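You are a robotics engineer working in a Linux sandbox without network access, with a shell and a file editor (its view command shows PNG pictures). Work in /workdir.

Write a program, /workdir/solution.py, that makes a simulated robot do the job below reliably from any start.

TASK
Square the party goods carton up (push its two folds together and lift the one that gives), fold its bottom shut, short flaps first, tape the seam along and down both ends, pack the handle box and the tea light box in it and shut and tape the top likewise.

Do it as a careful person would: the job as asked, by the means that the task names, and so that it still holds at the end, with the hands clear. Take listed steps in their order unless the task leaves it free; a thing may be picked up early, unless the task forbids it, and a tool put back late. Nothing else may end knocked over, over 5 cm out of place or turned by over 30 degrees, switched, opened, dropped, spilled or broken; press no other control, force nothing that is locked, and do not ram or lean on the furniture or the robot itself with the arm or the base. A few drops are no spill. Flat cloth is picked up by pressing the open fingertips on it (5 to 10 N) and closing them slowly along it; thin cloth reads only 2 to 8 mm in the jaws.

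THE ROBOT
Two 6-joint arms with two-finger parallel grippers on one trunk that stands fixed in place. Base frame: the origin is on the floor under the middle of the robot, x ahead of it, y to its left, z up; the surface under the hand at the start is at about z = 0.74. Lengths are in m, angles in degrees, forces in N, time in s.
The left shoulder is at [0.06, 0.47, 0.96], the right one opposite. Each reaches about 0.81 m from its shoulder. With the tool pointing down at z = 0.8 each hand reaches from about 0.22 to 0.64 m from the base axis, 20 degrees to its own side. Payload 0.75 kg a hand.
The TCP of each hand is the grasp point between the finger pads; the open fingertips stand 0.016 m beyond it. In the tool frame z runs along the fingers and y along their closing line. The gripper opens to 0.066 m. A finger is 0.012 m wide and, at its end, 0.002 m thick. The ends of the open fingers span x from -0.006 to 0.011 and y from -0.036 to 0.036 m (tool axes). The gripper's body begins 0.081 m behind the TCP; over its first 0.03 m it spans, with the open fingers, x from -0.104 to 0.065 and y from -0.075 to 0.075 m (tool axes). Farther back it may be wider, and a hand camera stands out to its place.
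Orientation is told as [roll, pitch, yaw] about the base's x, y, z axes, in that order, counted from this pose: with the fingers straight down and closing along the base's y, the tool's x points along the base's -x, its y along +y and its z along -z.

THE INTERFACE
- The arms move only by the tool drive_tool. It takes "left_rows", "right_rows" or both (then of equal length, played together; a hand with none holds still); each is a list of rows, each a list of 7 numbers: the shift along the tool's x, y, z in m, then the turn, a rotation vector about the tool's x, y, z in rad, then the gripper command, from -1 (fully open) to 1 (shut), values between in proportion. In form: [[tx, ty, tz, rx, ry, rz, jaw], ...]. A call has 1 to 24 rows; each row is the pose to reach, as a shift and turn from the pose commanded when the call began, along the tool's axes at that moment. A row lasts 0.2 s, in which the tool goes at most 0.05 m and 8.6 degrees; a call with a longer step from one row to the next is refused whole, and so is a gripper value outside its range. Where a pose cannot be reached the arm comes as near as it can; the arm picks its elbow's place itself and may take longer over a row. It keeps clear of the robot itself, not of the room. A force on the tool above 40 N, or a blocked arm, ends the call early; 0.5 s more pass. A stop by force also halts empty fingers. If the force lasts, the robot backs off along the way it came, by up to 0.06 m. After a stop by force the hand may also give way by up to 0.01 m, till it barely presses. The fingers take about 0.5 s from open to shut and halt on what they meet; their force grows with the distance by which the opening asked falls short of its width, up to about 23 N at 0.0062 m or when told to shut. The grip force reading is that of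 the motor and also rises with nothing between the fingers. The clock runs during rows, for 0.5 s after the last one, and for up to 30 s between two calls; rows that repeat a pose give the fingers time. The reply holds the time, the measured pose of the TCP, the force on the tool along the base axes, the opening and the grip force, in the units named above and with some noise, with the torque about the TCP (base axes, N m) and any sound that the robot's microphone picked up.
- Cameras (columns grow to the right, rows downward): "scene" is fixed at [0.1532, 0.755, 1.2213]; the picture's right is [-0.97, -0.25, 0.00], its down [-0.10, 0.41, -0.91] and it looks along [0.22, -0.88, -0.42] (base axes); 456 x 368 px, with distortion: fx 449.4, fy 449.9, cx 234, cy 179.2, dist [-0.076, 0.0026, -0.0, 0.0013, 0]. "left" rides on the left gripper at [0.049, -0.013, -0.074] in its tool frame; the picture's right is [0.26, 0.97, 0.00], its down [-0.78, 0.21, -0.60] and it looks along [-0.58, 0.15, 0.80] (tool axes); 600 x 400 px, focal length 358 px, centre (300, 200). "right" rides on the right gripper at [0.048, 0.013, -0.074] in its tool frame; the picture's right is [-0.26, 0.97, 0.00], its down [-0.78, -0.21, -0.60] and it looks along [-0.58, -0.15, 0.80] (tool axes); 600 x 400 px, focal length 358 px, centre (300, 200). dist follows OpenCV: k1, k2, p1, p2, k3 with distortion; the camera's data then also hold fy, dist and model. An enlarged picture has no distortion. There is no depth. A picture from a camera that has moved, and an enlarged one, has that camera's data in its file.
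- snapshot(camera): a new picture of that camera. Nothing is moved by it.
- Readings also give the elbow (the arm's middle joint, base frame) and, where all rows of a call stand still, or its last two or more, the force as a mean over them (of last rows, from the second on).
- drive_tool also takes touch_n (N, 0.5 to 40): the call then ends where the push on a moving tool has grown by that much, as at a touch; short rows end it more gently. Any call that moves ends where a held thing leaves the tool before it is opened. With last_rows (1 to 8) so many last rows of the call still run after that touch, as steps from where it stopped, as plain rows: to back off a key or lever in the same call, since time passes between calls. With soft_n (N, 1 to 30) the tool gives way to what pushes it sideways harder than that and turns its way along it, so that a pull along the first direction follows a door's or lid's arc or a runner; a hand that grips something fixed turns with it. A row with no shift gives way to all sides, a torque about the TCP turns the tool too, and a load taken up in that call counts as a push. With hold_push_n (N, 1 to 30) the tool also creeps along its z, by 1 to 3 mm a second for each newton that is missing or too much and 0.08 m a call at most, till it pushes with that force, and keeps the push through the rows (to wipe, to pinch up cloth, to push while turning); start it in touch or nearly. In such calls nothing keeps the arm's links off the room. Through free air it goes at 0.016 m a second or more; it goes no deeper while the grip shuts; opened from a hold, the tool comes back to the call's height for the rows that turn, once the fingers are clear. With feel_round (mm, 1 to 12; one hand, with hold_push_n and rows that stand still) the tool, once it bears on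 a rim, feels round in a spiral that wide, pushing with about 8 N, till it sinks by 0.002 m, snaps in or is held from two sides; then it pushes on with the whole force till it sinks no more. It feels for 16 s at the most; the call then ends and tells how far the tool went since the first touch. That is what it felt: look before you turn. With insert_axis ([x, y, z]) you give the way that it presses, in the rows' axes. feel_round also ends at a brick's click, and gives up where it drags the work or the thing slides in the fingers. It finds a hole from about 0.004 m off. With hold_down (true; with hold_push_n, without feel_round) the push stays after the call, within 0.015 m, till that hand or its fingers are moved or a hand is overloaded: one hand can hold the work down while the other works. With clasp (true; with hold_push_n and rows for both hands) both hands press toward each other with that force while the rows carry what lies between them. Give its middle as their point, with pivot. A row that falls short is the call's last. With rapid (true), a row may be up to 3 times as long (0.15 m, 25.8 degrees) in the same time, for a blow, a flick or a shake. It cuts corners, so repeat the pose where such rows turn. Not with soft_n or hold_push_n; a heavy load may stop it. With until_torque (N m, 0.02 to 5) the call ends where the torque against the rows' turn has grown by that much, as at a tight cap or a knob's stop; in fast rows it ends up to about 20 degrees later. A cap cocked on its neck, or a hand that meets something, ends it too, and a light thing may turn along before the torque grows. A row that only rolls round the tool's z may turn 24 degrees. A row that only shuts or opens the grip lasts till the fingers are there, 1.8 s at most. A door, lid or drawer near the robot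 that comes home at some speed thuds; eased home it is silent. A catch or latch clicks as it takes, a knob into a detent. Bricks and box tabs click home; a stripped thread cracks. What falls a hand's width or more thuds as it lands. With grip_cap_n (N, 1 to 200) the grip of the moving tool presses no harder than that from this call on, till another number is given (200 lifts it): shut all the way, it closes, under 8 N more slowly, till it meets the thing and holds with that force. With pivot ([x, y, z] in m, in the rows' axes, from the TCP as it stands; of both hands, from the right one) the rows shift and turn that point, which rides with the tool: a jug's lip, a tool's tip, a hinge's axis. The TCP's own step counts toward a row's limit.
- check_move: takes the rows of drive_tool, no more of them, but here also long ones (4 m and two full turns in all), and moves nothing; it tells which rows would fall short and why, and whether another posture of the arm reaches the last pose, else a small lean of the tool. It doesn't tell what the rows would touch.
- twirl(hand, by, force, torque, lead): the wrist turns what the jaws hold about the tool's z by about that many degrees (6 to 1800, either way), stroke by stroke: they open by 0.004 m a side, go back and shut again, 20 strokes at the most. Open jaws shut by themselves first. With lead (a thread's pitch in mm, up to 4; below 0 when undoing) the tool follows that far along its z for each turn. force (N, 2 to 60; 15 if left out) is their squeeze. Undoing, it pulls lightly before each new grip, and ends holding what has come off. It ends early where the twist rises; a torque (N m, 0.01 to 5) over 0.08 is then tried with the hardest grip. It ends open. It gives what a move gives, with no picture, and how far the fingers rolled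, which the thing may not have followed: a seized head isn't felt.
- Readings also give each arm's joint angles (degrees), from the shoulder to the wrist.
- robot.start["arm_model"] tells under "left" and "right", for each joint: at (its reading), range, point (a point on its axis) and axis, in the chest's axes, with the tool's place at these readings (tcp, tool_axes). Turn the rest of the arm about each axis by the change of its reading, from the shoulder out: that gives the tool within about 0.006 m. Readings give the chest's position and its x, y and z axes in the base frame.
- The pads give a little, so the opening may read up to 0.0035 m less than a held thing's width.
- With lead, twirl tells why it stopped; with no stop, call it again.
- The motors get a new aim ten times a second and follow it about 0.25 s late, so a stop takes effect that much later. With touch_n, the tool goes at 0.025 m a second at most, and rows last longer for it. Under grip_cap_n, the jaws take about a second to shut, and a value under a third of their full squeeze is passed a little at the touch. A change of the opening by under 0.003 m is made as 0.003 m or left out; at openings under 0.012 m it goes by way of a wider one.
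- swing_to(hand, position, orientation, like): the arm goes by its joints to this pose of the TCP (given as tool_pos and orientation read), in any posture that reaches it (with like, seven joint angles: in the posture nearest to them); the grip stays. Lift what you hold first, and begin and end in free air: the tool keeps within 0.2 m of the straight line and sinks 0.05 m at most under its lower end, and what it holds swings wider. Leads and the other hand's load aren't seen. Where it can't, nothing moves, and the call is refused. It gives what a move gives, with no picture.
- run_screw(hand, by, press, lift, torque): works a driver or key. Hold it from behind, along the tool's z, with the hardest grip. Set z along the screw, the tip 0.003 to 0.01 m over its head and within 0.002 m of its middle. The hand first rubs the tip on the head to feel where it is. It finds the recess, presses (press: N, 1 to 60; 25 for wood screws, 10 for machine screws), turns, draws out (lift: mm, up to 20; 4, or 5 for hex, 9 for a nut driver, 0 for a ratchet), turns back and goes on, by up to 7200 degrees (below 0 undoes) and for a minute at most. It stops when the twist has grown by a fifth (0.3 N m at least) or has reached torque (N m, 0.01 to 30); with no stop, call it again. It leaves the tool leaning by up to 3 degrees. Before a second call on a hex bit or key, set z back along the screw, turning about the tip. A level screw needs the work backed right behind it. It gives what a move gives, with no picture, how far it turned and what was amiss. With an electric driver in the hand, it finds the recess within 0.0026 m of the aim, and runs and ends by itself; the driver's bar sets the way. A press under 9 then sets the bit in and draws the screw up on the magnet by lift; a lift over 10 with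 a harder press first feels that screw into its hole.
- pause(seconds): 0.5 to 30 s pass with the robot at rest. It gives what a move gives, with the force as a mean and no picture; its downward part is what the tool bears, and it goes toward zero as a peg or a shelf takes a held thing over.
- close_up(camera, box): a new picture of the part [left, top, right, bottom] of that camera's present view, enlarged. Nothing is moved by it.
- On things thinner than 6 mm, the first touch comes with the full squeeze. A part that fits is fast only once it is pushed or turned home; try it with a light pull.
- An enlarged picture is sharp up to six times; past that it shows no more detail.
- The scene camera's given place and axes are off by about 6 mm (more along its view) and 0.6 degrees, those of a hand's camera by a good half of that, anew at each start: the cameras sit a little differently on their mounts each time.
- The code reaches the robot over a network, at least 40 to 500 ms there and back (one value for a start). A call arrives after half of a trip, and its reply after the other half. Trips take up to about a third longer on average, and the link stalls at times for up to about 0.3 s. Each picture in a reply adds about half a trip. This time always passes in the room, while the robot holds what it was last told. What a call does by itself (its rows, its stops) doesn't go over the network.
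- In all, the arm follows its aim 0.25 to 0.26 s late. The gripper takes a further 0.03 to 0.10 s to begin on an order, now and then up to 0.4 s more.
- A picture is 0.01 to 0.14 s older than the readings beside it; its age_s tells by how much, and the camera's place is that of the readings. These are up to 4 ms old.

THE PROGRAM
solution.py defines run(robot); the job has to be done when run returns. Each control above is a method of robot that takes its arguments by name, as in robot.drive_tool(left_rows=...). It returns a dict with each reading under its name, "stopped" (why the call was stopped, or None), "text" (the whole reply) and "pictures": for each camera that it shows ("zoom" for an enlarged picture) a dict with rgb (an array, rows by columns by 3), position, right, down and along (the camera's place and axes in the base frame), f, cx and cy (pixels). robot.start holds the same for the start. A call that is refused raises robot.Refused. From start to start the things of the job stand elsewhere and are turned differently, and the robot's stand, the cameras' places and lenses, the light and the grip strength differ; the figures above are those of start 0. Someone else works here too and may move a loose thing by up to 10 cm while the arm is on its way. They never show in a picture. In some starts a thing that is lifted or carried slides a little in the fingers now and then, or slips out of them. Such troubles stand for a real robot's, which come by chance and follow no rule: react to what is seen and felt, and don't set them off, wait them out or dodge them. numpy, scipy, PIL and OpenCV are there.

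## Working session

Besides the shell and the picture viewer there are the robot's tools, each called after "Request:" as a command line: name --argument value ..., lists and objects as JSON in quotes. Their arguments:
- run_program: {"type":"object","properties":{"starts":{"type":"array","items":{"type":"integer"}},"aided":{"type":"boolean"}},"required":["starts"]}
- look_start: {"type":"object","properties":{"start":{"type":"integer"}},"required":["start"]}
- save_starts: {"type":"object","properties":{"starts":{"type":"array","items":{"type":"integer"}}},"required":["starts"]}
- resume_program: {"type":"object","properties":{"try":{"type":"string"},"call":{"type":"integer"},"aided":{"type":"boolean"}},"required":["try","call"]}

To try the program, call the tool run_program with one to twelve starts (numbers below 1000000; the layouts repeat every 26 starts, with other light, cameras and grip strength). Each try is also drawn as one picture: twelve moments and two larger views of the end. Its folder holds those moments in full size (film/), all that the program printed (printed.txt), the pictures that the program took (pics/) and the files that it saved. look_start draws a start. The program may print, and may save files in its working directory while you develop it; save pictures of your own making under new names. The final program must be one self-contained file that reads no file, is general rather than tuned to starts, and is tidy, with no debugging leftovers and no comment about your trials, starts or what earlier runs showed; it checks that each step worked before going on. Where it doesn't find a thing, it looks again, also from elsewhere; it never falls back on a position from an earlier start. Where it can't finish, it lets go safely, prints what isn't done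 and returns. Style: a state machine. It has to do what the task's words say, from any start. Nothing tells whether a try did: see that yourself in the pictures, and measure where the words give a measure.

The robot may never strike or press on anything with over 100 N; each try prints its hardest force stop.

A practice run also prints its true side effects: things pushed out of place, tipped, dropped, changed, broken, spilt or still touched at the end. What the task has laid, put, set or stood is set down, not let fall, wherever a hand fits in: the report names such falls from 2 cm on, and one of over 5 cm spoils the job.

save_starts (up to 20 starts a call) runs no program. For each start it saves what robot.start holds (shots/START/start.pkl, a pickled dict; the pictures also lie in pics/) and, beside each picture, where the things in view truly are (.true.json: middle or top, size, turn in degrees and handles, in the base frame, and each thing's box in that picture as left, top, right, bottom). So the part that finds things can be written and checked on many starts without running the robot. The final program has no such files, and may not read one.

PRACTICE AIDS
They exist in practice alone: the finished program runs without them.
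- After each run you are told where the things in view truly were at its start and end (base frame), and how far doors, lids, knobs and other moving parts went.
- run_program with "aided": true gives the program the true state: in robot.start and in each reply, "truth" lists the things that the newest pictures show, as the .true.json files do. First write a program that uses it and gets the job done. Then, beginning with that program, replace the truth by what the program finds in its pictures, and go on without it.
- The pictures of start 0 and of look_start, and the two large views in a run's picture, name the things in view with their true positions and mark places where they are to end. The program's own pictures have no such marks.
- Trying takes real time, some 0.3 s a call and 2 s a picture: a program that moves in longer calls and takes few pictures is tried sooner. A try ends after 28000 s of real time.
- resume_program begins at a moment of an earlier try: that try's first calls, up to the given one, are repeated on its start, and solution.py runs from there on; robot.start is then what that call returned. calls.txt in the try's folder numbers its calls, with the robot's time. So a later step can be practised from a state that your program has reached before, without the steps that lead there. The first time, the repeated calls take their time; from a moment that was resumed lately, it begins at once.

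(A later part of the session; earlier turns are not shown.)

```bash
cd /workdir && cat /tmp/p.py; python3 /tmp/p.py 134_start63@3 134_start63@341 134_start63@345 134_start63@588 134_start63@591 134_start63@662; sed -n 1,260p src/b_eyes.py
```

```text
import sys; sys.path.insert(0,'/workdir')
exec(open('/workdir/vt.py').read())
import io,contextlib
ims=[]
for a in sys.argv[1:]:
    run,call=a.split('@')
    for d in load('%s*/look_%03d_*.pkl'%(run,int(call))):
        r=Replay(d)
        try:
            with contextlib.redirect_stdout(io.StringIO()): out=r.again()
        except Exception as e: out=repr(e)
        print(d['file'],[r.info(i) for i in range(len(r.last))],out)
        for i,(m,V,s,f) in enumerate(r.last):
            if i==len(r.last)-1 or i==0:
                ims+=[(overlay(v,m,f.values,c,crop=False),d['file']) for v,c in list(zip(V,f.corrections))[:1 if len(r.last)>1 else 3]]
sheet(ims,3,w=600)
134_start63/look_003_gun ['sup 0.69 [192, 91] spr [9.4 8.4 2.3] rot [3.9 1.1] sw [1.  1.2] ds [-25.  65.  -2.]'] Place(x=np.float64(0.4450852786802438), y=np.float64(-0.5346127497697305), yaw=np.float64(9.805813923410748))
134_start63/look_341_gun ['sup 0.75 [175, 0] spr [10.3  8.4  2.6] rot [5.  1.6] sw [0.9 1.7] ds [ 1. 10.  2.]'] Place(x=np.float64(0.3813513510134383), y=np.float64(-0.5448164282263974), yaw=np.float64(4.351286026652356))
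134_start63/look_345_gun_below ['sup 0.49 [40] spr [8.2 8.4 3. ] rot [1.7] sw [0.5] ds [15.  4.  4.]'] Place(x=np.float64(0.3958539608506273), y=np.float64(-0.54085402433257), yaw=np.float64(8.317569695396267))
134_start63/look_588_gun ['sup 0.55 [174, 8] spr [10.4  8.6  2.5] rot [5.4 1. ] sw [0.9 2.6] ds [10. 38.  2.]'] Place(x=np.float64(0.3747996894407471), y=np.float64(-0.5470540180825982), yaw=np.float64(4.375388397463998))
134_start63/look_591_gun_below ['sup 0.51 [36] spr [13.4  8.5  3. ] rot [1.5] sw [0.5] ds [-3.  7.  3.]'] Place(x=np.float64(0.37772886885624457), y=np.float64(-0.546132177406003), yaw=np.float64(7.172568211379941))
134_start63/look_662_gun_below ['sup 0.45 [38] spr [17.8  8.1  3. ] rot [2.3] sw [0.5] ds [ 7. -4.  0.]'] Place(x=np.float64(0.38133804174501457), y=np.float64(-0.5532847513299047), yaw=np.float64(1.1120752918167287))


# ---------------------------------------------------------------------------- pictures

# Each colour as (log red/green, log blue/green) from grey, and how far it spreads along and across that.
COLOURS = {"mat": ((-0.25, -0.24), 0.10, 0.08), "card": ((0.22, -0.38), 0.11, 0.08), "tape": ((0.42, -0.88), 0.2, 0.1),
           "orange": ((0.74, -0.85), 0.3, 0.11), "purple": ((0.38, 0.62), 0.25, 0.12), "blue": ((-0.5, 0.38), 0.22, 0.12),
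           "grey": ((0.03, -0.01), 0.09, 0.08)}


def colour_shares(rgb):
    """How much each pixel looks like each colour, with grey split into "light" and "dark", as on the robot."""
    level = np.log(cv2.GaussianBlur(rgb.astype(np.float32), (0, 0), 0.7) + 4)
    chroma = level[..., [0, 2]] - level[..., [1]]
    greys = chroma[(np.linalg.norm(chroma, axis=2) < 0.16) & (level[..., 1] > 3.2)]
    chroma = chroma - (np.median(greys, axis=0) if len(greys) > 500 else 0)
    fits = {}
    for name, (centre, along, across) in COLOURS.items():
        a, b = unit(centre)
        offset = (chroma - centre) @ np.array([[a / along, -b / across], [b / along, a / across]])
        fits[name] = (1 + (offset ** 2).sum(axis=2) / 4) ** -4
    total = sum(fits.values()) / np.clip((level.max(axis=2) - 2.6) / 0.5, 1e-6, 1)
    shares = {name: (fit / total).astype(np.float32) for name, fit in fits.items()}
    grey, light = shares.pop("grey"), np.clip((level[..., 1] - 4.65) / 0.3, 0, 1)
    return dict(shares, light=grey * light, dark=grey * (1 - light))


class View:
    """A picture with its camera. A hand's camera is truly turned by some degrees about that hand."""

    def __init__(self, picture, hand_position=None):
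        self.position = vec(*picture["position"])
        self.axes = np.array([picture[axis] for axis in ("right", "down", "along")], float).T
        self.focal = vec(picture["f"], picture.get("fy", picture["f"]))
        self.centre = vec(picture["cx"], picture["cy"]) - 0.5
        self.rgb = np.ascontiguousarray(picture["rgb"])
        if picture.get("dist") is not None:
            matrix = np.block([[np.diag(self.focal), self.centre[:, None]], [UP]])
            self.rgb = cv2.undistort(self.rgb, matrix, vec(*picture["dist"]))
        self.on_hand = hand_position is not None
        self.pivot = hand_position if self.on_hand else self.position
        turn, shift = (math.radians(3), 0.005) if self.on_hand else (math.radians(0.45), 0.005)
        self.slack = vec(turn, turn, turn, shift, shift, shift, 0.6)
        self.shares = colour_shares(self.rgb)
        self.clear = np.ones(self.rgb.shape[:2], np.float32)

    def camera(self, correction=None):
        """The camera's place and axes; a correction holds a turn, a shift and the swelling of outlines."""
        if correction is None:
            return self.position, self.axes
        turn = turned(correction[:3])
        return self.pivot + turn @ (self.position - self.pivot) + correction[3:6], turn @ self.axes

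    def pinned(self, correction, shift):
        """This view with its camera corrected, and then free only to shift by about so much."""
        view = copy.copy(self)
        view.position, view.axes = self.camera(correction)
        view.on_hand, view.slack = False, vec(1e-4, 1e-4, 1e-4, shift, shift, shift, 0.5)
        return view

    def carried(self, seen, carton):
        """This view with its camera moved so that the carton, seen at one place, comes to lie at its own."""
        view = copy.copy(self)
        view.position, view.axes = carton.point(*seen.local(self.position)), rot_z(carton.yaw - seen.yaw) @ self.axes
        return view

    def project(self, points, correction=None):
        position, axes = self.camera(correction)
        local = (points - position) @ axes
        return np.where(local[..., 2:] > 0.02, local[..., :2] / np.maximum(local[..., 2:], 0.02), 9) * self.focal + self.centre

    def rays(self, pixels, correction=None):
        position, axes = self.camera(correction)
        flat = (pixels - self.centre) / self.focal
        return position, np.concatenate([flat, np.ones_like(flat[..., :1])], axis=-1) @ axes.T

    def covers(self, faces, pixels, correction):
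        """Which of the pixels show one of the faces."""
        position, rays = self.rays(pixels, correction)
        normals = np.cross(faces[:, 1], faces[:, 2])
        duals = np.linalg.inv(np.stack([faces[:, 1], faces[:, 2], normals], axis=-1))
        start, step = np.einsum("fij,fj->fi", duals, position - faces[:, 0]), np.einsum("fij,nj->nfi", duals, rays)
        depth = -start[:, 2] / np.where(np.abs(step[..., 2]) > 1e-9, step[..., 2], 1e-9)
        inside = np.abs(start[:, :2] + depth[..., None] * step[..., :2] - 0.5).max(axis=2) <= 0.5
        return (inside & (depth > 0)).any(axis=1)

    def without(self, faces):
        """This view with the faces blanked, so that they speak neither for a thing nor against it."""
        view, (height, width) = copy.copy(self), self.clear.shape
        rest = ~self.covers(faces, np.mgrid[:width, :height].T.reshape(-1, 2), None).reshape(height, width)
        view.shares = {name: share * rest for name, share in self.shares.items()}
        return view

    def evidence(self, colours):
        """How much each pixel speaks for a thing, by the weights in colours; other colours speak against it."""
        others = sum(share for name, share in self.shares.items() if name not in colours)
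        return (sum(weight * self.shares[name] for name, weight in colours.items())
                - cv2.morphologyEx(others, cv2.MORPH_OPEN, np.ones((5, 5))))


def sample(image, pixels):
    """The image's values at the pixels, with 0 outside it."""
    return ndimage.map_coordinates(image, [pixels[..., 1], pixels[..., 0]], order=1, cval=0.0)


# ---------------------------------------------------------------------------- models of the things

# A model gives, for its own measures, a thing's faces in its own frame: each as a corner and two edges.
Model = namedtuple("Model", "faces colours")


def cuboid(low, high):
    low, edges = vec(*low), np.diag(vec(*high) - vec(*low))
    return [(low + far * edges[i], edges[i - 1], edges[i - 2]) for i in range(3) for far in (0, 1)]


def drum(x, y, radius, low, high):
    rim = [vec(x, y, high) + radius * heading(angle) for angle in range(0, 361, 30)]
    return ([(a, b - a, (low - high) * UP) for a, b in zip(rim, rim[1:])]
            + [(rim[i], rim[i + 1] - rim[i], rim[i + 7] - rim[i]) for i in range(6)])


def box_model(name):
    length, width, height = BOX_SIZES[name]
    faces = cuboid((-length / 2, -width / 2, TABLE), (length / 2, width / 2, TABLE + height))
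    return Model(lambda: faces, {BOX_COLOURS[name]: 1, "dark": 0.3, "light": -0.5, "tape": 0})


def gun_faces():
    return drum(0, 0, 0.0535, TABLE + 0.005, TABLE + 0.053) + cuboid((-0.188, -0.0365, TABLE + 0.013),
                                                                     (-0.062, -0.0165, TABLE + 0.045))


def finger_faces(length):
    """The ends of the open fingers, in the tool's frame."""
    return [(vec(-0.0016, side * 0.033, 0.016), vec(0.0102, 0, 0), length * vec(x, side * y, -1))
            for side in (-1, 1) for x, y in ((0.208, 0.423), (0.3, 0), (-0.171, 0))]


def tape_faces():
    """The gun's tape, from the roll to round the roller."""
    low = GUN_ROLLER[2] - TAPE_WIDTH / 2
    route = [vec(0.047, 0.025, low)] + [vec(*GUN_ROLLER[:2], low) + ROLLER_RADIUS * heading(angle)
                                        for angle in range(-150, 31, 45)]
    return [(a, b - a, TAPE_WIDTH * UP) for a, b in zip(route, route[1:])]


def moved(faces, origin, axes):
    faces = np.array(faces) @ axes.T
    faces[:, 0] += origin
    return faces


def tube_faces(opening):
    """The carton on its front wall, opened by an angle; flat, it is the blank."""
    corner, length = vec(0.1225, -FLAP - WALL / 2, TABLE + 0.002), vec(0, 2 * FLAP + WALL, 0)
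    long, short = vec(-0.245, 0, 0), vec(-0.173 * cosd(opening), 0, 0.173 * sind(opening) + 0.003)
    return [(corner, long, length), (corner, short, length), (corner + short, long, length),
            (corner + long, short, length)]


def standing_faces(end, skew, left, right, near, far):
    """The standing carton, out of square by skew, with its upper flaps folded in by these angles."""
    along, across = vec(HALF_LENGTH - 0.001, 0, 0), (HALF_WIDTH - 0.001) * heading(90 + skew)
    corners = [a * along + b * across for a, b in ((1, -1), (1, 1), (-1, 1), (-1, -1), (1, -1))]
    faces = [(corners[0] + TABLE * UP, -2 * along, 2 * across)] if end == "top" else []
    for a, b, angle, lift in zip(corners, corners[1:], (left, near, right, far), (0, BOARD) * 2):
        hinge, inward = a + (RIM[end] + lift) * UP, np.cross(UP, unit(b - a))
        faces += [(hinge, b - a, (TABLE - hinge[2]) * UP),
                  (hinge, b - a, FLAP * (cosd(angle) * UP + sind(angle) * inward))]
    return faces


GUN_MODEL = Model(gun_faces, dict(blue=1, tape=1, orange=1, card=0, dark=0))
CARD = dict(card=1, tape=1, orange=0, dark=0)


def placed(model, values):
    """The model's faces in the base frame; values holds x, y, yaw and the model's own measures."""
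    return moved(model.faces(*values[3:]), vec(*values[:2], 0), rot_z(values[2]))


def spots(faces, index, shares):
    return faces[index, 0] + np.einsum("ni,nij->nj", shares, faces[index, 1:])


# ---------------------------------------------------------------------------- fitting models to pictures

Fit = namedtuple("Fit", "values spread support edges corrections")


def search(model, views, xs, ys, yaws, measures=((),)):
    """Of all these places and measures, those at which most of the model falls on its colours.

    A hand's camera is allowed to see the model somewhat off, as far as it may be turned.
    """
    step, middle = xs[1] - xs[0], vec(xs.mean(), ys.mean(), TABLE)
    maps, allowances = [], []
    for view in views:
        distance = np.linalg.norm(middle - view.position)
        maps.append(cv2.GaussianBlur(view.evidence(model.colours), (0, 0),
                                     0.3 * step * view.focal[0] / distance))
        offsets = np.mgrid[-6:7, -6:7] * step / (view.slack[0] * distance + view.slack[3])
        allowances.append(-0.03 * (offsets ** 2).sum(axis=0))
    shifts = np.stack(np.meshgrid(xs, ys, [0], indexing="ij"), axis=-1)
    random, best = np.random.default_rng(0), (-np.inf, None)
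    for own in measures:
        faces = np.array(model.faces(*own))
        ends = np.cumsum(np.linalg.norm(np.cross(faces[:, 1], faces[:, 2]), axis=1))
        points = spots(faces, np.searchsorted(ends, np.linspace(0, ends[-1], 200)), random.beta(0.7, 0.7, (200, 2)))
        for yaw in yaws:
            cloud = shifts + points @ rot_z(yaw).T
            scores = sum(ndimage.grey_dilation(sample(image, view.project(cloud)).mean(axis=2), structure=allowance)
                         for view, image, allowance in zip(views, maps, allowances))
            if scores.max() > best[0]:
                best = scores.max(), vec(*shifts.reshape(-1, 3)[scores.argmax(), :2], yaw, *own)
    return best[1]


def aim(view, faces, evidence):
    """The correction that turns a hand's camera so that the faces fall on their colours."""
    if not view.on_hand:
        return np.zeros(7)
    cell, span = 4, 11
    coarse = cv2.resize(evidence, None, fx=1 / cell, fy=1 / cell, interpolation=cv2.INTER_AREA)
    rows, columns = np.mgrid[-span:coarse.shape[0] + span, -span:coarse.shape[1] + span]
    pixels = np.stack([columns, rows], axis=-1).reshape(-1, 2) * cell + (cell - 1) / 2
    mask = view.covers(faces, pixels, None).reshape(rows.shape).astype(np.float32)
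    scores = cv2.matchTemplate(mask, coarse, cv2.TM_CCORR) / (mask.sum() + 20)
    offsets = np.mgrid[span:-span - 1:-1, span:-span - 1:-1] * cell
    down, right = offsets.reshape(2, -1)[:, (scores - 0.15 * (offsets ** 2).sum(axis=0) / (span * cell) ** 2).argmax()]
    return np.concatenate([view.axes @ vec(down, -right, 0) / view.focal[0], np.zeros(4)])


def edge_spots(faces, spacing):
    """Points along all the faces' edges: the face, the shares of its two edges, and which edge it follows."""
    found = [(index, np.roll((share, far), edge), edge) for index, face in enumerate(faces) for edge in (0, 1)
             for count in [math.ceil(np.linalg.norm(face[1 + edge]) / spacing)]
             for share in (np.arange(count) + 0.5) / count for far in (0, 1)]
    return [np.array(column) for column in zip(*found)]


def find_outline(view, evidence, faces, edges, correction, reach):
    """Follows the model's outline and looks across it, reach pixels each way, for where the colours end.

    Returns the points on the outline, their outward normals, how far out the colours end, and whether
    that was seen sharply. Where the thing is hidden, only a bound is known, and the offset is what breaks it.
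    """
    index, shares, edge = edges
    points = spots(faces, index, shares)
    pixels = view.project(points, correction)
    tangents = view.project(points + 0.01 * faces[index, 1 + edge], correction) - pixels
    normals = tangents[:, ::-1] * (1, -1) / (np.linalg.norm(tangents, axis=1, keepdims=True) + 1e-9)
    side = (view.covers(faces, pixels - 1.5 * normals, correction).astype(int)
            - view.covers(faces, pixels + 1.5 * normals, correction))
    keep = np.flatnonzero((side != 0) & np.all((pixels > 2) & (pixels < vec(*evidence.shape[::-1]) - 3), axis=1))
    normals = normals[keep] * side[keep, None]
    steps = np.linspace(-reach, reach, 41)
    profiles = sample(evidence, pixels[keep, None] + (steps[:, None] + correction[6]) * normals[:, None])
    sums = (np.cumsum(profiles, axis=1) - profiles / 2) * (steps[1] - steps[0])
```

View /workdir/view/a.png

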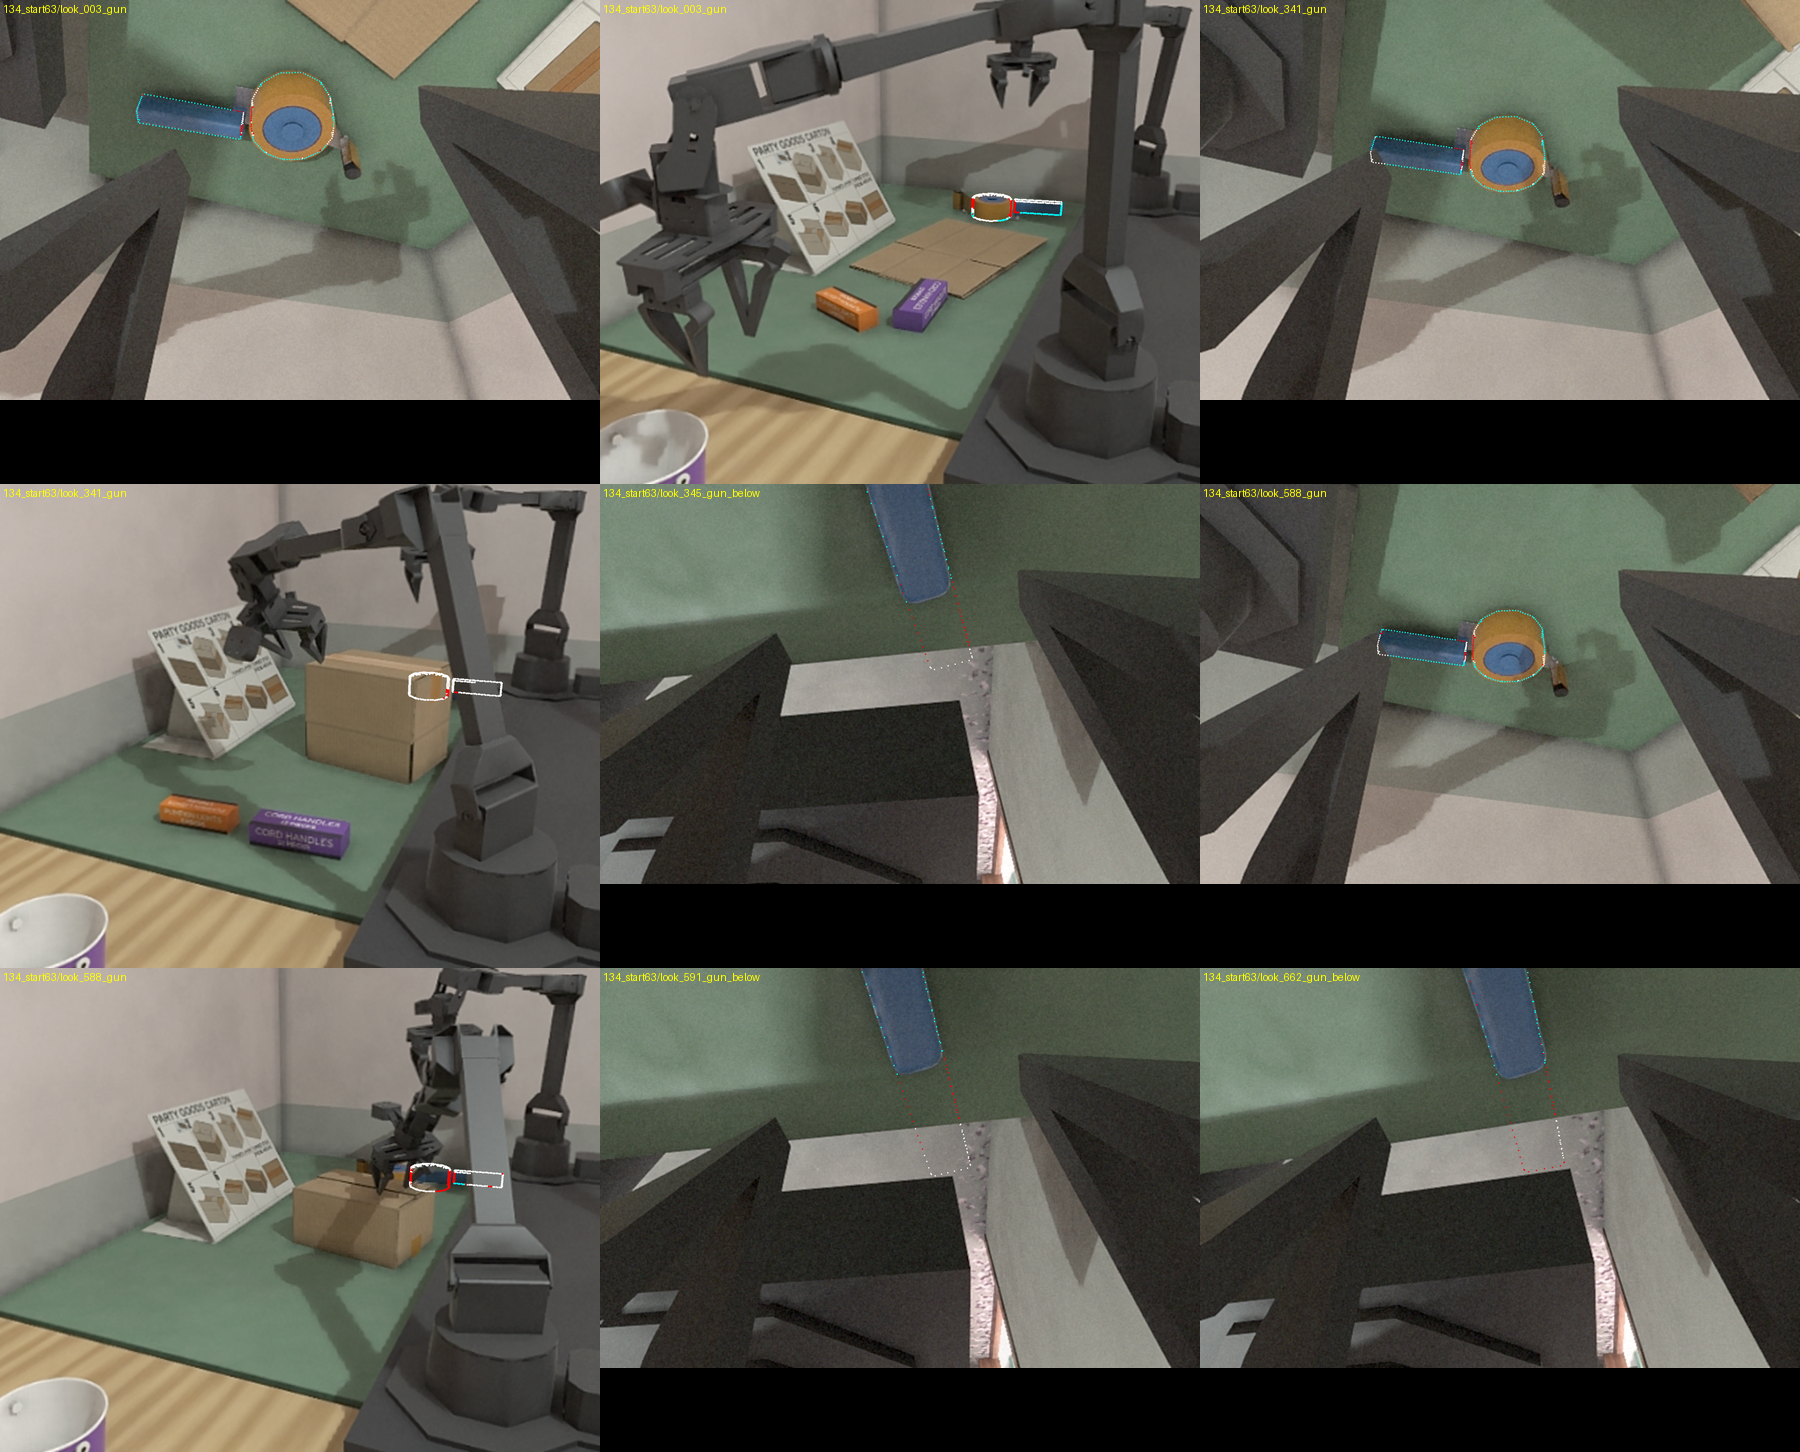

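```bash
cd /workdir && sed -n 260,543p src/b_eyes.py
```

```text
    sums = (np.cumsum(profiles, axis=1) - profiles / 2) * (steps[1] - steps[0])
    near_best = sums >= sums.max(axis=1, keepdims=True) - 0.35
    inner, outer = steps[near_best.argmax(axis=1)], steps[40 - near_best[:, ::-1].argmax(axis=1)]
    sharp = (outer - inner < 3.5) & (inner > -reach) & (outer < reach)
    return keep, normals, np.where(sharp, (inner + outer) / 2, np.clip(0, inner, outer)), sharp


def fit(model, views, start, slack, reaches=(24, 24, 16, 12, 8, 8, 6, 6, 6)):
    """Moves the model, and the cameras within their slack, till its outline lies on that in the views."""
    maps = [view.evidence(model.colours) for view in views]
    faces = placed(model, start)
    edges = edge_spots(faces, np.ptp(faces[:, 0], axis=0).max() / 35)
    count = len(start)
    slacks = np.concatenate([slack] + [view.slack for view in views])
    expected = np.concatenate([start, np.zeros(7 * len(views))])
    state = np.concatenate([start] + [aim(view, faces, image) for view, image in zip(views, maps)])
    for reach in reaches:
        faces = placed(model, state[:count])
        nudged = [placed(model, state[:count] + 0.01 * nudge) for nudge in np.diag(slack)]
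        normal, pull, agreeing, telling = np.eye(len(state)), (expected - state) / slacks, [], []
        for number, (view, image) in enumerate(zip(views, maps)):
            own = slice(count + 7 * number, count + 7 * number + 7)
            scale = max(1, 0.3 / np.linalg.norm(faces[:, 0].mean(axis=0) - view.position))
            keep, normals, offsets, sharp = find_outline(view, image, faces, edges, state[own], reach * scale)
            normals, offsets = normals / scale, offsets / scale
            index, shares = edges[0][keep], edges[1][keep]
            points = spots(faces, index, shares)
            tried = ([view.project(spots(other, index, shares), state[own]) for other in nudged]
                     + [view.project(points, state[own] + 0.01 * nudge) for nudge in np.diag(view.slack)])
            slopes = ((np.array(tried) - view.project(points, state[own])) * normals).sum(axis=2).T / 0.01
            slopes[:, -1] = view.slack[-1]
            rows = np.zeros((len(keep), len(state)))
            rows[:, :count], rows[:, own] = slopes[:, :count], slopes[:, count:]
            used = sharp | (offsets != 0)
            weights = used * np.clip(1 - (offsets / (0.8 * reach)) ** 2, 0, 1) ** 2 * 12 / reach / (10 + used.sum() / 15)
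            normal += rows.T @ (weights[:, None] * rows)
            pull += rows.T @ (weights * offsets)
            agreeing.append(np.sum(sharp & (np.abs(offsets) < 2.5)))
            telling.append(np.sum(sharp | (np.abs(offsets) >= 2.5)))
        state = state + slacks * np.linalg.solve(normal, pull)
    spread = slack * np.sqrt(np.diag(np.linalg.inv(normal))[:count])
    return Fit(state[:count], spread, sum(agreeing) / (sum(telling) + 5), agreeing, state[count:].reshape(-1, 7))


def around(value, span, step):
    return value + step * np.arange(-round(span / step), round(span / step) + 1)


ALONGS, ACROSSES = around(0, 0.12, 0.001), around(0, 0.075, 0.0005)
CELL_AREA = 0.001 * 0.0005


def from_above(view, image, carton, z):
    """The part of the image that shows the carton's top, in rows along the seam and columns across it."""
    grid = np.stack(np.meshgrid(ALONGS, ACROSSES, [z], indexing="ij"), axis=-1)[:, :, 0]
    return sample(image, view.project(carton.point() + grid @ rot_z(carton.yaw).T))


def darkness(view, carton, z, size):
    """How much darker the carton's top is in marks of up to this size than around them."""
    level = np.log(from_above(view, view.rgb[..., 0].astype(np.float32), carton, z) + 4)
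    return (ndimage.grey_closing(level, size) - level) * from_above(view, view.clear, carton, z)


def on_seam(view, carton, z):
    """The view with its camera moved so that the seam, bare or taped, lies where it should, as far as it shows."""
    tape = from_above(view, view.shares["tape"], carton, z)
    band = 3 * ndimage.uniform_filter1d(tape, 96, axis=1) - 2 * ndimage.uniform_filter1d(tape, 144, axis=1)
    marks = np.minimum(darkness(view, carton, z, (1, 15)), 0.5) + 0.2 * band

    def strength(line):
        columns = (line[0] + sind(line[1]) * ALONGS - ACROSSES[0]) / 0.0005
        unlikely = (line[0] / 0.015) ** 2 + (line[1] / 5) ** 2
        return sample(marks, np.stack([columns, np.arange(len(ALONGS))], axis=-1)).mean() - 0.03 * unlikely

    shift, turn = max(itertools.product(around(0, 0.02, 0.0005), around(0, 6, 0.3)), key=strength)
    print("      seam %.0f %.1f %.2f" % (shift * 1e3, turn, strength((shift, turn))))
    return view.carried(Place(*carton.point(0, shift)[:2], carton.yaw + turn), carton)


def sunk_edge(views, found, end, flap):
    """How sharply all the views show a short flap's free edge at or below the rim, against the carton's dark inside."""
    levels = [np.log(view.rgb.astype(np.float32) + 8).transpose(2, 0, 1) for view in views]

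    def steps(angle):
        faces = standing_faces(end, found.values[3], angle, angle, 0, 0)
        hinge, length, width = moved(faces, vec(*found.values[:2], 0), rot_z(found.values[2]))[4 * flap - 7]
        for view, channels, correction in zip(views, levels, found.corrections):
            pixels = view.project(hinge + width + np.linspace(0.2, 0.8, 12)[:, None] * length, correction)
            across = 3 * unit((pixels[-1] - pixels[0])[::-1] * (1, -1))
            yield np.linalg.norm([np.median(sample(level, pixels + across) - sample(level, pixels - across))
                                  for level in channels])

    return max(min(steps(angle)) for angle in range(81, 121, 2))


Standing = namedtuple("Standing", "place skew short_flaps long_flaps")

# How far the short and the long flaps are folded in at the stages of shutting one end.
UPRIGHT, BROKEN, CREASED, AJAR, SPRUNG, CLOSED = (0, 0), (32, 0), (95, 0), (92, 25), (90, 50), (90, 90)


class Eyes:
    """Finds the things in fresh pictures."""

    def __init__(self, arms):
        self.arms = arms
        self.mounts = {hand: [] for hand in HANDS}
        self.astride = None

    def look(self, cameras=HANDS + ("scene",)):
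        views = []
        for camera in cameras:
            picture = self.arms.call("snapshot", camera=camera)["pictures"][camera]
            views.append(self.hand_view(camera, picture) if camera in HANDS else View(picture))
        return views

    def hand_view(self, hand, picture):
        """The open fingers in the first pictures show how far the camera sits off its given place."""
        pose, mounts = self.arms.pose(hand), self.mounts[hand]
        view = View(picture, pose.p)
        if len(mounts) < 5 and self.arms.width(hand) > 0.065:
            fingers = Model(lambda: moved(finger_faces(0.03), pose.p, pose.R), dict(dark=1))
            found = fit(fingers, [view.pinned(None, 0.004)], np.zeros(3), vec(1e-6, 1e-6, 1e-4))
            if found.support > 0.5:
                mounts.append(found.corrections[0, 3:6] @ pose.R)
        if mounts:
            view.position = view.position + pose.R @ np.median(mounts, axis=0)
        for corner, one, other in moved(finger_faces(0.05), pose.p, pose.R):
            outline = view.project(corner + np.array([0 * one, one, one + other, other])).astype(np.int32)
            cv2.fillConvexPoly(view.clear, outline, 0)
        view.clear = cv2.erode(view.clear, np.ones((17, 17)))
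        return view

    @staticmethod
    def locate(name, model, views, starts, slack=(0.03, 0.03, 12), least=0.5, **options):
        """The best fit from these starts, if it is a good one."""
        found = max((fit(model, views, start, vec(*slack), **options) for start in starts), key=lambda one: one.support)
        if found.support < least or sum(found.edges) < 25 or found.spread[:2].max() > 0.015:
            raise Unseen(f"the {name} is not seen")
        return found

    def gun(self):
        views = self.look(("right", "scene"))
        start = search(GUN_MODEL, views, around(0.5, 0.26, 0.015), around(-0.6, 0.26, 0.015), around(12, 60, 10))
        return Place(*self.locate("tape gun", GUN_MODEL, views, [start]).values)

    def gun_below(self, prior):
        views = self.look(("right",))
        start = search(GUN_MODEL, views, around(prior.x, 0.03, 0.006), around(prior.y, 0.03, 0.006), [prior.yaw])
        return Place(*self.locate("tape gun", GUN_MODEL, views, [start, vec(*prior)]).values)

    def boxes(self, names, cameras=HANDS + ("scene",)):
        views, places = self.look(cameras), {}
        for name in names:
            model = box_model(name)
            start = search(model._replace(colours=dict(model.colours, dark=0)), views,
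                           around(0.46, 0.28, 0.015), around(0.16, 0.32, 0.015), range(-90, 90, 15))
            places[name] = Place(*self.locate(name, model, views, [start], least=0.42).values)
        return places

    def box_below(self, name, prior):
        model, views = box_model(name), self.look(("left",))
        start = search(model, views, around(prior.x, 0.04, 0.005), around(prior.y, 0.04, 0.005), around(prior.yaw, 12, 6))
        return Place(*self.locate(name, model, views, [start, vec(*prior)]).values)

    def packed(self, name, carton):
        """Whether the left hand, from above, sees the box's colour in the carton."""
        (view,), (length, width, height) = self.look(("left",)), BOX_SIZES[name]
        patches = cv2.morphologyEx(np.float32(view.shares[BOX_COLOURS[name]] > 0.6), cv2.MORPH_OPEN, np.ones((5, 5)))
        area = from_above(view, patches, carton, TABLE + 2 * BOARD + height).sum() * CELL_AREA
        print("      colour area", round(area / (length * width), 2))
        return area > 0.2 * length * width

    def fit_lying(self, views, flat):
        model = Model(tube_faces, CARD)
        start = search(model, views, around(0.42, 0.2, 0.02), around(-0.12, 0.26, 0.02), around(90, 42, 7),
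                       [(2,)] if flat else [(2,), (30,), (55,), (76,)])
        return self.locate("carton", model, views, [start], (0.03, 0.03, 12, 0.5 if flat else 15))

    def fit_standing(self, views, prior, end, stages):
        model = Model(lambda *own: standing_faces(end, *own), CARD)
        starts = [search(model, views, around(prior.x, 0.14, 0.014), around(prior.y, 0.14, 0.014),
                         around(prior.yaw, 40, 8), [(0, short, short, long, long)]) for short, long in stages]
        return self.locate("carton", model, views, starts, (0.03, 0.03, 12, 6, 25, 25, 10, 10))

    def lying(self, flat):
        """The carton on its side: the middle of the wall that it lies on, and how far it is open."""
        values = self.fit_lying(self.look(), flat).values
        return Place(*values[:3]), values[3]

    def standing(self, prior, end, stages, cameras=HANDS + ("scene",)):
        """The standing carton, which is at one of the stages, with how far it is out of square and its flaps' angles."""
        values = self.fit_standing(self.look(cameras), prior, end, stages).values
        return Standing(Place(*values[:3]), values[3], values[4:6], values[6:])

    def short_flaps(self, prior, end):
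        """The standing carton, and whether both its short flaps stay down."""
        views = self.look()
        found = self.fit_standing(views, prior, end, (BROKEN, CREASED))
        print("      sunk", [round(sunk_edge(views[:2], found, end, flap), 2) for flap in (0, 1)])
        return Place(*found.values[:3]), all(sunk_edge(views[:2], found, end, flap) > 0.3 for flap in (0, 1))

    def stands(self, prior):
        """Whether the opened carton looks more like standing on its end than like lying on its side."""
        views, supports = self.look(), {}
        with contextlib.suppress(Unseen):
            found = self.fit_standing(views, prior, "bottom", [UPRIGHT])
            supports[True] = found.support - 0.005 * np.abs(found.values[4:]).max()
        with contextlib.suppress(Unseen):
            supports[False] = self.fit_lying(views, False).support
        if not supports:
            raise Unseen("the carton is not seen")
        return max(supports, key=supports.get)

    def shut(self, carton, end):
        """The left hand's view of the shut carton, with the camera set right by its outline and its seam."""
        model, views = Model(lambda: standing_faces(end, 0, 90, 90, 90, 90), CARD), self.look(("left",))
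        starts = [vec(*carton.point(0, across)[:2], carton.yaw) for across in (0, -0.018, 0.018)]
        found = self.locate("carton", model, views, starts, (0.009, 0.012, 2), least=0.25)
        view = views[0].pinned(found.corrections[0], 1e-4).carried(Place(*found.values), carton)
        return on_seam(view, carton, TOP[end])

    def seam_closed(self, carton, end):
        """Whether the left hand, astride the seam, sees the long flaps cover the dark gap between the short ones."""
        try:
            view = self.shut(carton, end)
        except Unseen:
            return False
        gap = ndimage.binary_opening(darkness(view, carton, TOP[end], (81, 161)) > 0.7, np.ones((9, 17)))
        return gap[np.ix_(np.abs(ALONGS) < 0.06, np.abs(ACROSSES) < 0.06)].sum() * CELL_AREA < 0.0006

    def roller(self, carton, end, guess):
        """The held gun's roller, as the left hand sees it from astride the seam."""
        view = self.shut(carton, end)
        self.astride = view.position, view.axes
        hand = self.arms.pose("right")
        lid = cuboid((-HALF_LENGTH - 0.004, -HALF_WIDTH, TABLE), (HALF_LENGTH, HALF_WIDTH, TOP[end]))[-1:]
        view = view.without(moved(lid, carton.point(), rot_z(carton.yaw)))

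        def held(swing, slide, nod):
            axes = hand.R @ rot_y(swing - 90) @ rot_z(nod) @ rot_x(180)
            return hand.p[2] * UP - axes @ (GUN_GRIP - vec(slide, 0, 0)), axes

        model = Model(lambda *own: moved(tape_faces(), *held(*own)), dict(tape=1, orange=1, card=-0.5, dark=0))
        swing = math.degrees(math.atan2(guess[0], guess[2]))
        start = search(model, [view], around(hand.p[0], 0.004, 0.004), around(hand.p[1], 0.004, 0.004), [0],
                       itertools.product(around(swing, 30, 2), around(0.005, 0.036, 0.009), [0]))
        values = self.locate("roller", model, [view], [vec(*hand.p[:2], *start[2:])], (0.004, 0.004, 1e-4, 10, 0.015, 3),
                             reaches=(16, 12, 12, 8, 8, 6, 6)).values
        origin, axes = held(*values[3:])
        return vec(*values[:2], 0) + origin + axes @ GUN_ROLLER

    def roller_ahead(self, carton, end, along):
        """How far across the seam the roller is, by the tape over it, which glare may pale to card's colour."""
        (view,) = self.look(("left",))
        view.position, view.axes = self.astride
        grid = np.stack(np.meshgrid([along], ACROSSES, TOP[end] + around(0.024, 0.014, 0.002)), axis=-1)[:, 0]
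        tape = sample(view.shares["tape"] + view.shares["orange"] + 0.5 * view.shares["card"],
                      view.project(carton.point() + grid @ rot_z(carton.yaw).T)).mean(axis=1)
        band = 3 * ndimage.uniform_filter1d(tape, 96) - 2 * ndimage.uniform_filter1d(tape, 144)
        print("      band %.2f" % band.max())
        if band.max() < 0.6:
            raise Unseen("the roller is not seen")
        return vec(along, ACROSSES[band > band.max() - 0.05].mean())

    def roller_on_top(self, carton, end, guess):
        """How far along and across the seam the roller is, by its black end as seen from the left."""
        dark = darkness(self.shut(carton, end), carton, TOP[end], (25, 50)) > 0.8
        window = (np.abs(ALONGS - guess) < 0.04) & (np.abs(ALONGS) < 0.1)
        rows, columns = np.nonzero(dark & window[:, None] & (np.abs(ACROSSES) > 0.003) & (ACROSSES > -0.066))
        if len(rows) < 40:
            raise Unseen("the roller is not seen")
        last = np.argsort(columns)[:20]
        return vec(ALONGS[rows[last]].mean(), ACROSSES[columns[last]].mean() + ROLLER_END)

    def bare_seam(self, carton, end):
        """How much of the shut carton's seam has no tape on it."""
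        view = self.shut(carton, end)
        seam = np.ix_(np.abs(ALONGS) < 0.112, np.abs(ACROSSES) < 0.018)
        tape, clear = (from_above(view, image, carton, TOP[end])[seam].mean(axis=1)
                       for image in (view.shares["tape"] + view.shares["orange"], view.clear))
        covered = tape > 0.4
        return 0.001 * np.sum(~covered & (clear > 0.9))
```

```bash
cd /workdir && sed -n 1,140p src/e_gun.py; grep -h "\] gun" runs/134_start63/log.txt | cut -c1-120
```

```text
# ---------------------------------------------------------------------------- handling the tape gun

GUN_NOSE = 0.235
ROLLER_IN_HAND = vec(0.088, 0.036, 0.21)
NEAR_LEAN = 57
LEFT_HAND_AT, LAST_START = -0.041, -0.076
LOOSE_GRIP, LIGHT_GRIP = 5, 10


def holds_gun(arms):
    return 0.018 < arms.width("right") < 0.03


def check_gun(arms):
    if not holds_gun(arms):
        raise Dropped("the tape gun is not in the hand")


class GunWork:
    """The moves that the right hand makes with the tape gun."""

    def __init__(self, arms, eyes):
        self.arms, self.eyes = arms, eyes
        self.lying = None

    @staticmethod
    def on_arc(gun, angle, rise=0.0, jaw=SHUT):
        """The hand at the handle while the gun is tipped up by angle about its nose, and turned if the wrist needs it."""
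        handle = gun.point(*GUN_GRIP)
        yaw = max(gun.yaw, azimuth_of(handle - SHOULDER["right"]) + 9)
        along = GUN_NOSE * (1 - cosd(angle)) - GUN_GRIP[2] * sind(angle)
        z = GUN_NOSE * sind(angle) + GUN_GRIP[2] * cosd(angle)
        return Pose(Place(*handle[:2], yaw).point(along, 0, TABLE + z + rise), leaning(yaw + 180, angle / 3, 180), jaw)

    def grip_handle(self, gun):
        """Grips the lying gun's handle lightly; returns where the gun lies and the correction of the hand's aim."""
        arms = self.arms
        arms.swing(right=self.on_arc(gun, 0, 0.16, OPEN))
        for _ in range(3):
            arms.move(right=self.on_arc(gun, 0, 0.09, OPEN))
            trim = arms.settle(right=self.on_arc(gun, 0, 0.09, OPEN))["right"]
            before, gun = gun, self.eyes.gun_below(gun)
            if before.distance(gun) < 0.015:
                break
        arms.move(right=[shifted(self.on_arc(gun, 0, rise, OPEN), trim) for rise in (0.05, 0.002)], step=0.015)
        arms.grip("right", SHUT, hold=6, grip_cap_n=LOOSE_GRIP)
        self.lying = gun
        check_gun(arms)
        return gun, trim

    def take(self, gun):
        """Lifts the handle, so that the gun swings down in the loose grip, and then the whole gun."""
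        arms = self.arms
        gun, trim = self.grip_handle(gun)
        arms.move(right=[shifted(self.on_arc(gun, angle, 0.006), trim) for angle in range(5, 51, 5)], step=0.015, hold=0)
        arms.grip("right", SHUT, grip_cap_n=200)
        arms.move(right=shifted(self.on_arc(gun, 60, 0.07), vec(-0.03, 0, 0)), step=0.02, turn=4)
        check_gun(arms)
        return gun

    def put_back(self, gun, roller):
        """Sets the gun's nose on the table and lowers the handle; roller tells how far the gun hangs out of the hand."""
        arms, steep = self.arms, 58
        slide = np.clip(math.hypot(roller[0], roller[2]) - (GUN_ROLLER - GUN_GRIP)[0], -0.03, 0.03)
        gun = Place(*gun.point(-slide)[:2], gun.yaw)
        arms.move(right=shifted(self.on_arc(gun, steep, 0.07), vec(-0.03, 0, 0)), step=0.025, turn=5)
        check_gun(arms)
        arms.move(right=self.on_arc(gun, steep, 0.0), step=0.015, hold=0)
        arms.move(right=[self.on_arc(gun, angle, 0.002) for angle in np.linspace(steep, 0, 10)[1:-1]]
                  + [self.on_arc(gun, 0, -0.002)], step=0.015, hold=2, grip_cap_n=LIGHT_GRIP)
        self.let_go(gun)

    def let_go(self, gun):
        self.arms.grip("right", OPEN, grip_cap_n=200)
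        self.arms.move(right=self.on_arc(gun, 0, 0.14, OPEN), step=0.025)

    def lay_down(self):
        """Lays the gun, if it is in the hand, where it was just taken."""
        if holds_gun(self.arms):
            self.put_back(self.lying, ROLLER_IN_HAND)

    def slide(self, gun, goal):
        """Slides the lying gun to goal by its handle."""
        gun, trim = self.grip_handle(gun)
        self.arms.grip("right", SHUT, grip_cap_n=200)
        self.arms.move(right=[shifted(self.on_arc(gun.toward(goal, share), 0, 0.002), trim)
                              for share in np.linspace(0, 1, 6)], step=0.012, turn=4)
        self.let_go(goal)

    def carry_out(self):
        """Takes the gun toward the carton and lets it swing plumb under the skewed hand."""
        self.arms.move(right=CARRY, step=0.025, turn=5)
        self.arms.swing(right=SKEWED, step=0.025, turn=6)
        self.arms.grip("right", SHUT, hold=4, grip_cap_n=LIGHT_GRIP)
        self.arms.grip("right", SHUT, grip_cap_n=200)

    def carry_back(self):
        self.arms.move(right=SKEWED, step=0.025, turn=5)
        self.arms.swing(right=CARRY, step=0.025, turn=6)


CARRY = Pose(vec(0.31, -0.50, 1.14), leaning(180, 10, 180), SHUT)
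SKEWED = Pose(vec(0.33, -0.36, 1.21), leaning(167, 20, -90) @ rot_y(-32), SHUT)


class Taping:
    """One run of the held gun up the far wall, along the seam and down the near wall.

    A stage is the roller's aim along the seam, its height over the top, and the lean of the gun toward the near end.
    The tape is heard to rip off its roll as it sticks, some three times on the way over a wall.
    """

    def __init__(self, arms, eyes, carton, end, rips):
        self.arms, self.eyes, self.carton, self.end, self.rips = arms, eyes, carton, end, rips
        self.roller, self.trim, self.drift = ROLLER_IN_HAND, np.zeros(3), np.zeros(2)
        self.along = self.first = self.depth = self.wall_at = self.edge_at = 0.0
        self.part, self.misses = "far", 0

    def pose(self, along, z, lean):
        """The hand's pose that has the gun hanging in the seam's plane at a stage."""
        skew = math.degrees(math.atan2(self.roller[0], self.roller[2]))
        offset = math.degrees(math.asin(unit(self.roller)[1]))
        for more in range(16):
            axes = leaning(self.carton.yaw, lean + offset + more, -90) @ rot_y(-skew)
            pose = Pose(self.carton.point(*(vec(along, 0, TOP[self.end] + z) + self.trim)) - axes @ self.roller, axes, SHUT)
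            if stretch("right", pose) < 0.596:
                break
        return pose

    def read(self):
        """Where the arm's readings put the roller, in the carton's frame."""
        hand = self.arms.pose("right")
        return self.carton.local(hand.p + hand.R @ self.roller - TOP[self.end] * UP)

    def where(self):
        return self.read()[:2] + self.drift

    def go(self, along, z, lean):
   [3] gun (445 -535 9.8)err(7 1 -0.2) sup 0.69
   [234] gun (459 -526 8.1) sup 0.70
   [238] gun_below (452 -536 6.5)err(13 -1 -3.5) sup 0.94 0.96
   [341] gun (381 -545 4.4)err(-46 -15 -5.6) sup 0.75
   [345] gun_below UNSEEN sup 0.46 0.49
   [355] gun (438 -518 5.5) sup 0.89
   [588] gun (375 -547 4.4) sup 0.55
   [591] gun_below (378 -546 7.2)err(-50 -17 -2.8) sup 0.51 0.49
   [632] gun (404 -541 4.1) sup 0.60
   [659] gun (374 -550 0.7) sup 0.56
   [662] gun_below UNSEEN sup 0.30 0.45
   [671] gun (376 -552 0.9) sup 0.58
   [675] gun_below UNSEEN sup 0.43 0.43
   [684] gun (376 -554 0.6) sup 0.57
   [687] gun_below UNSEEN sup 0.48 0.45
```

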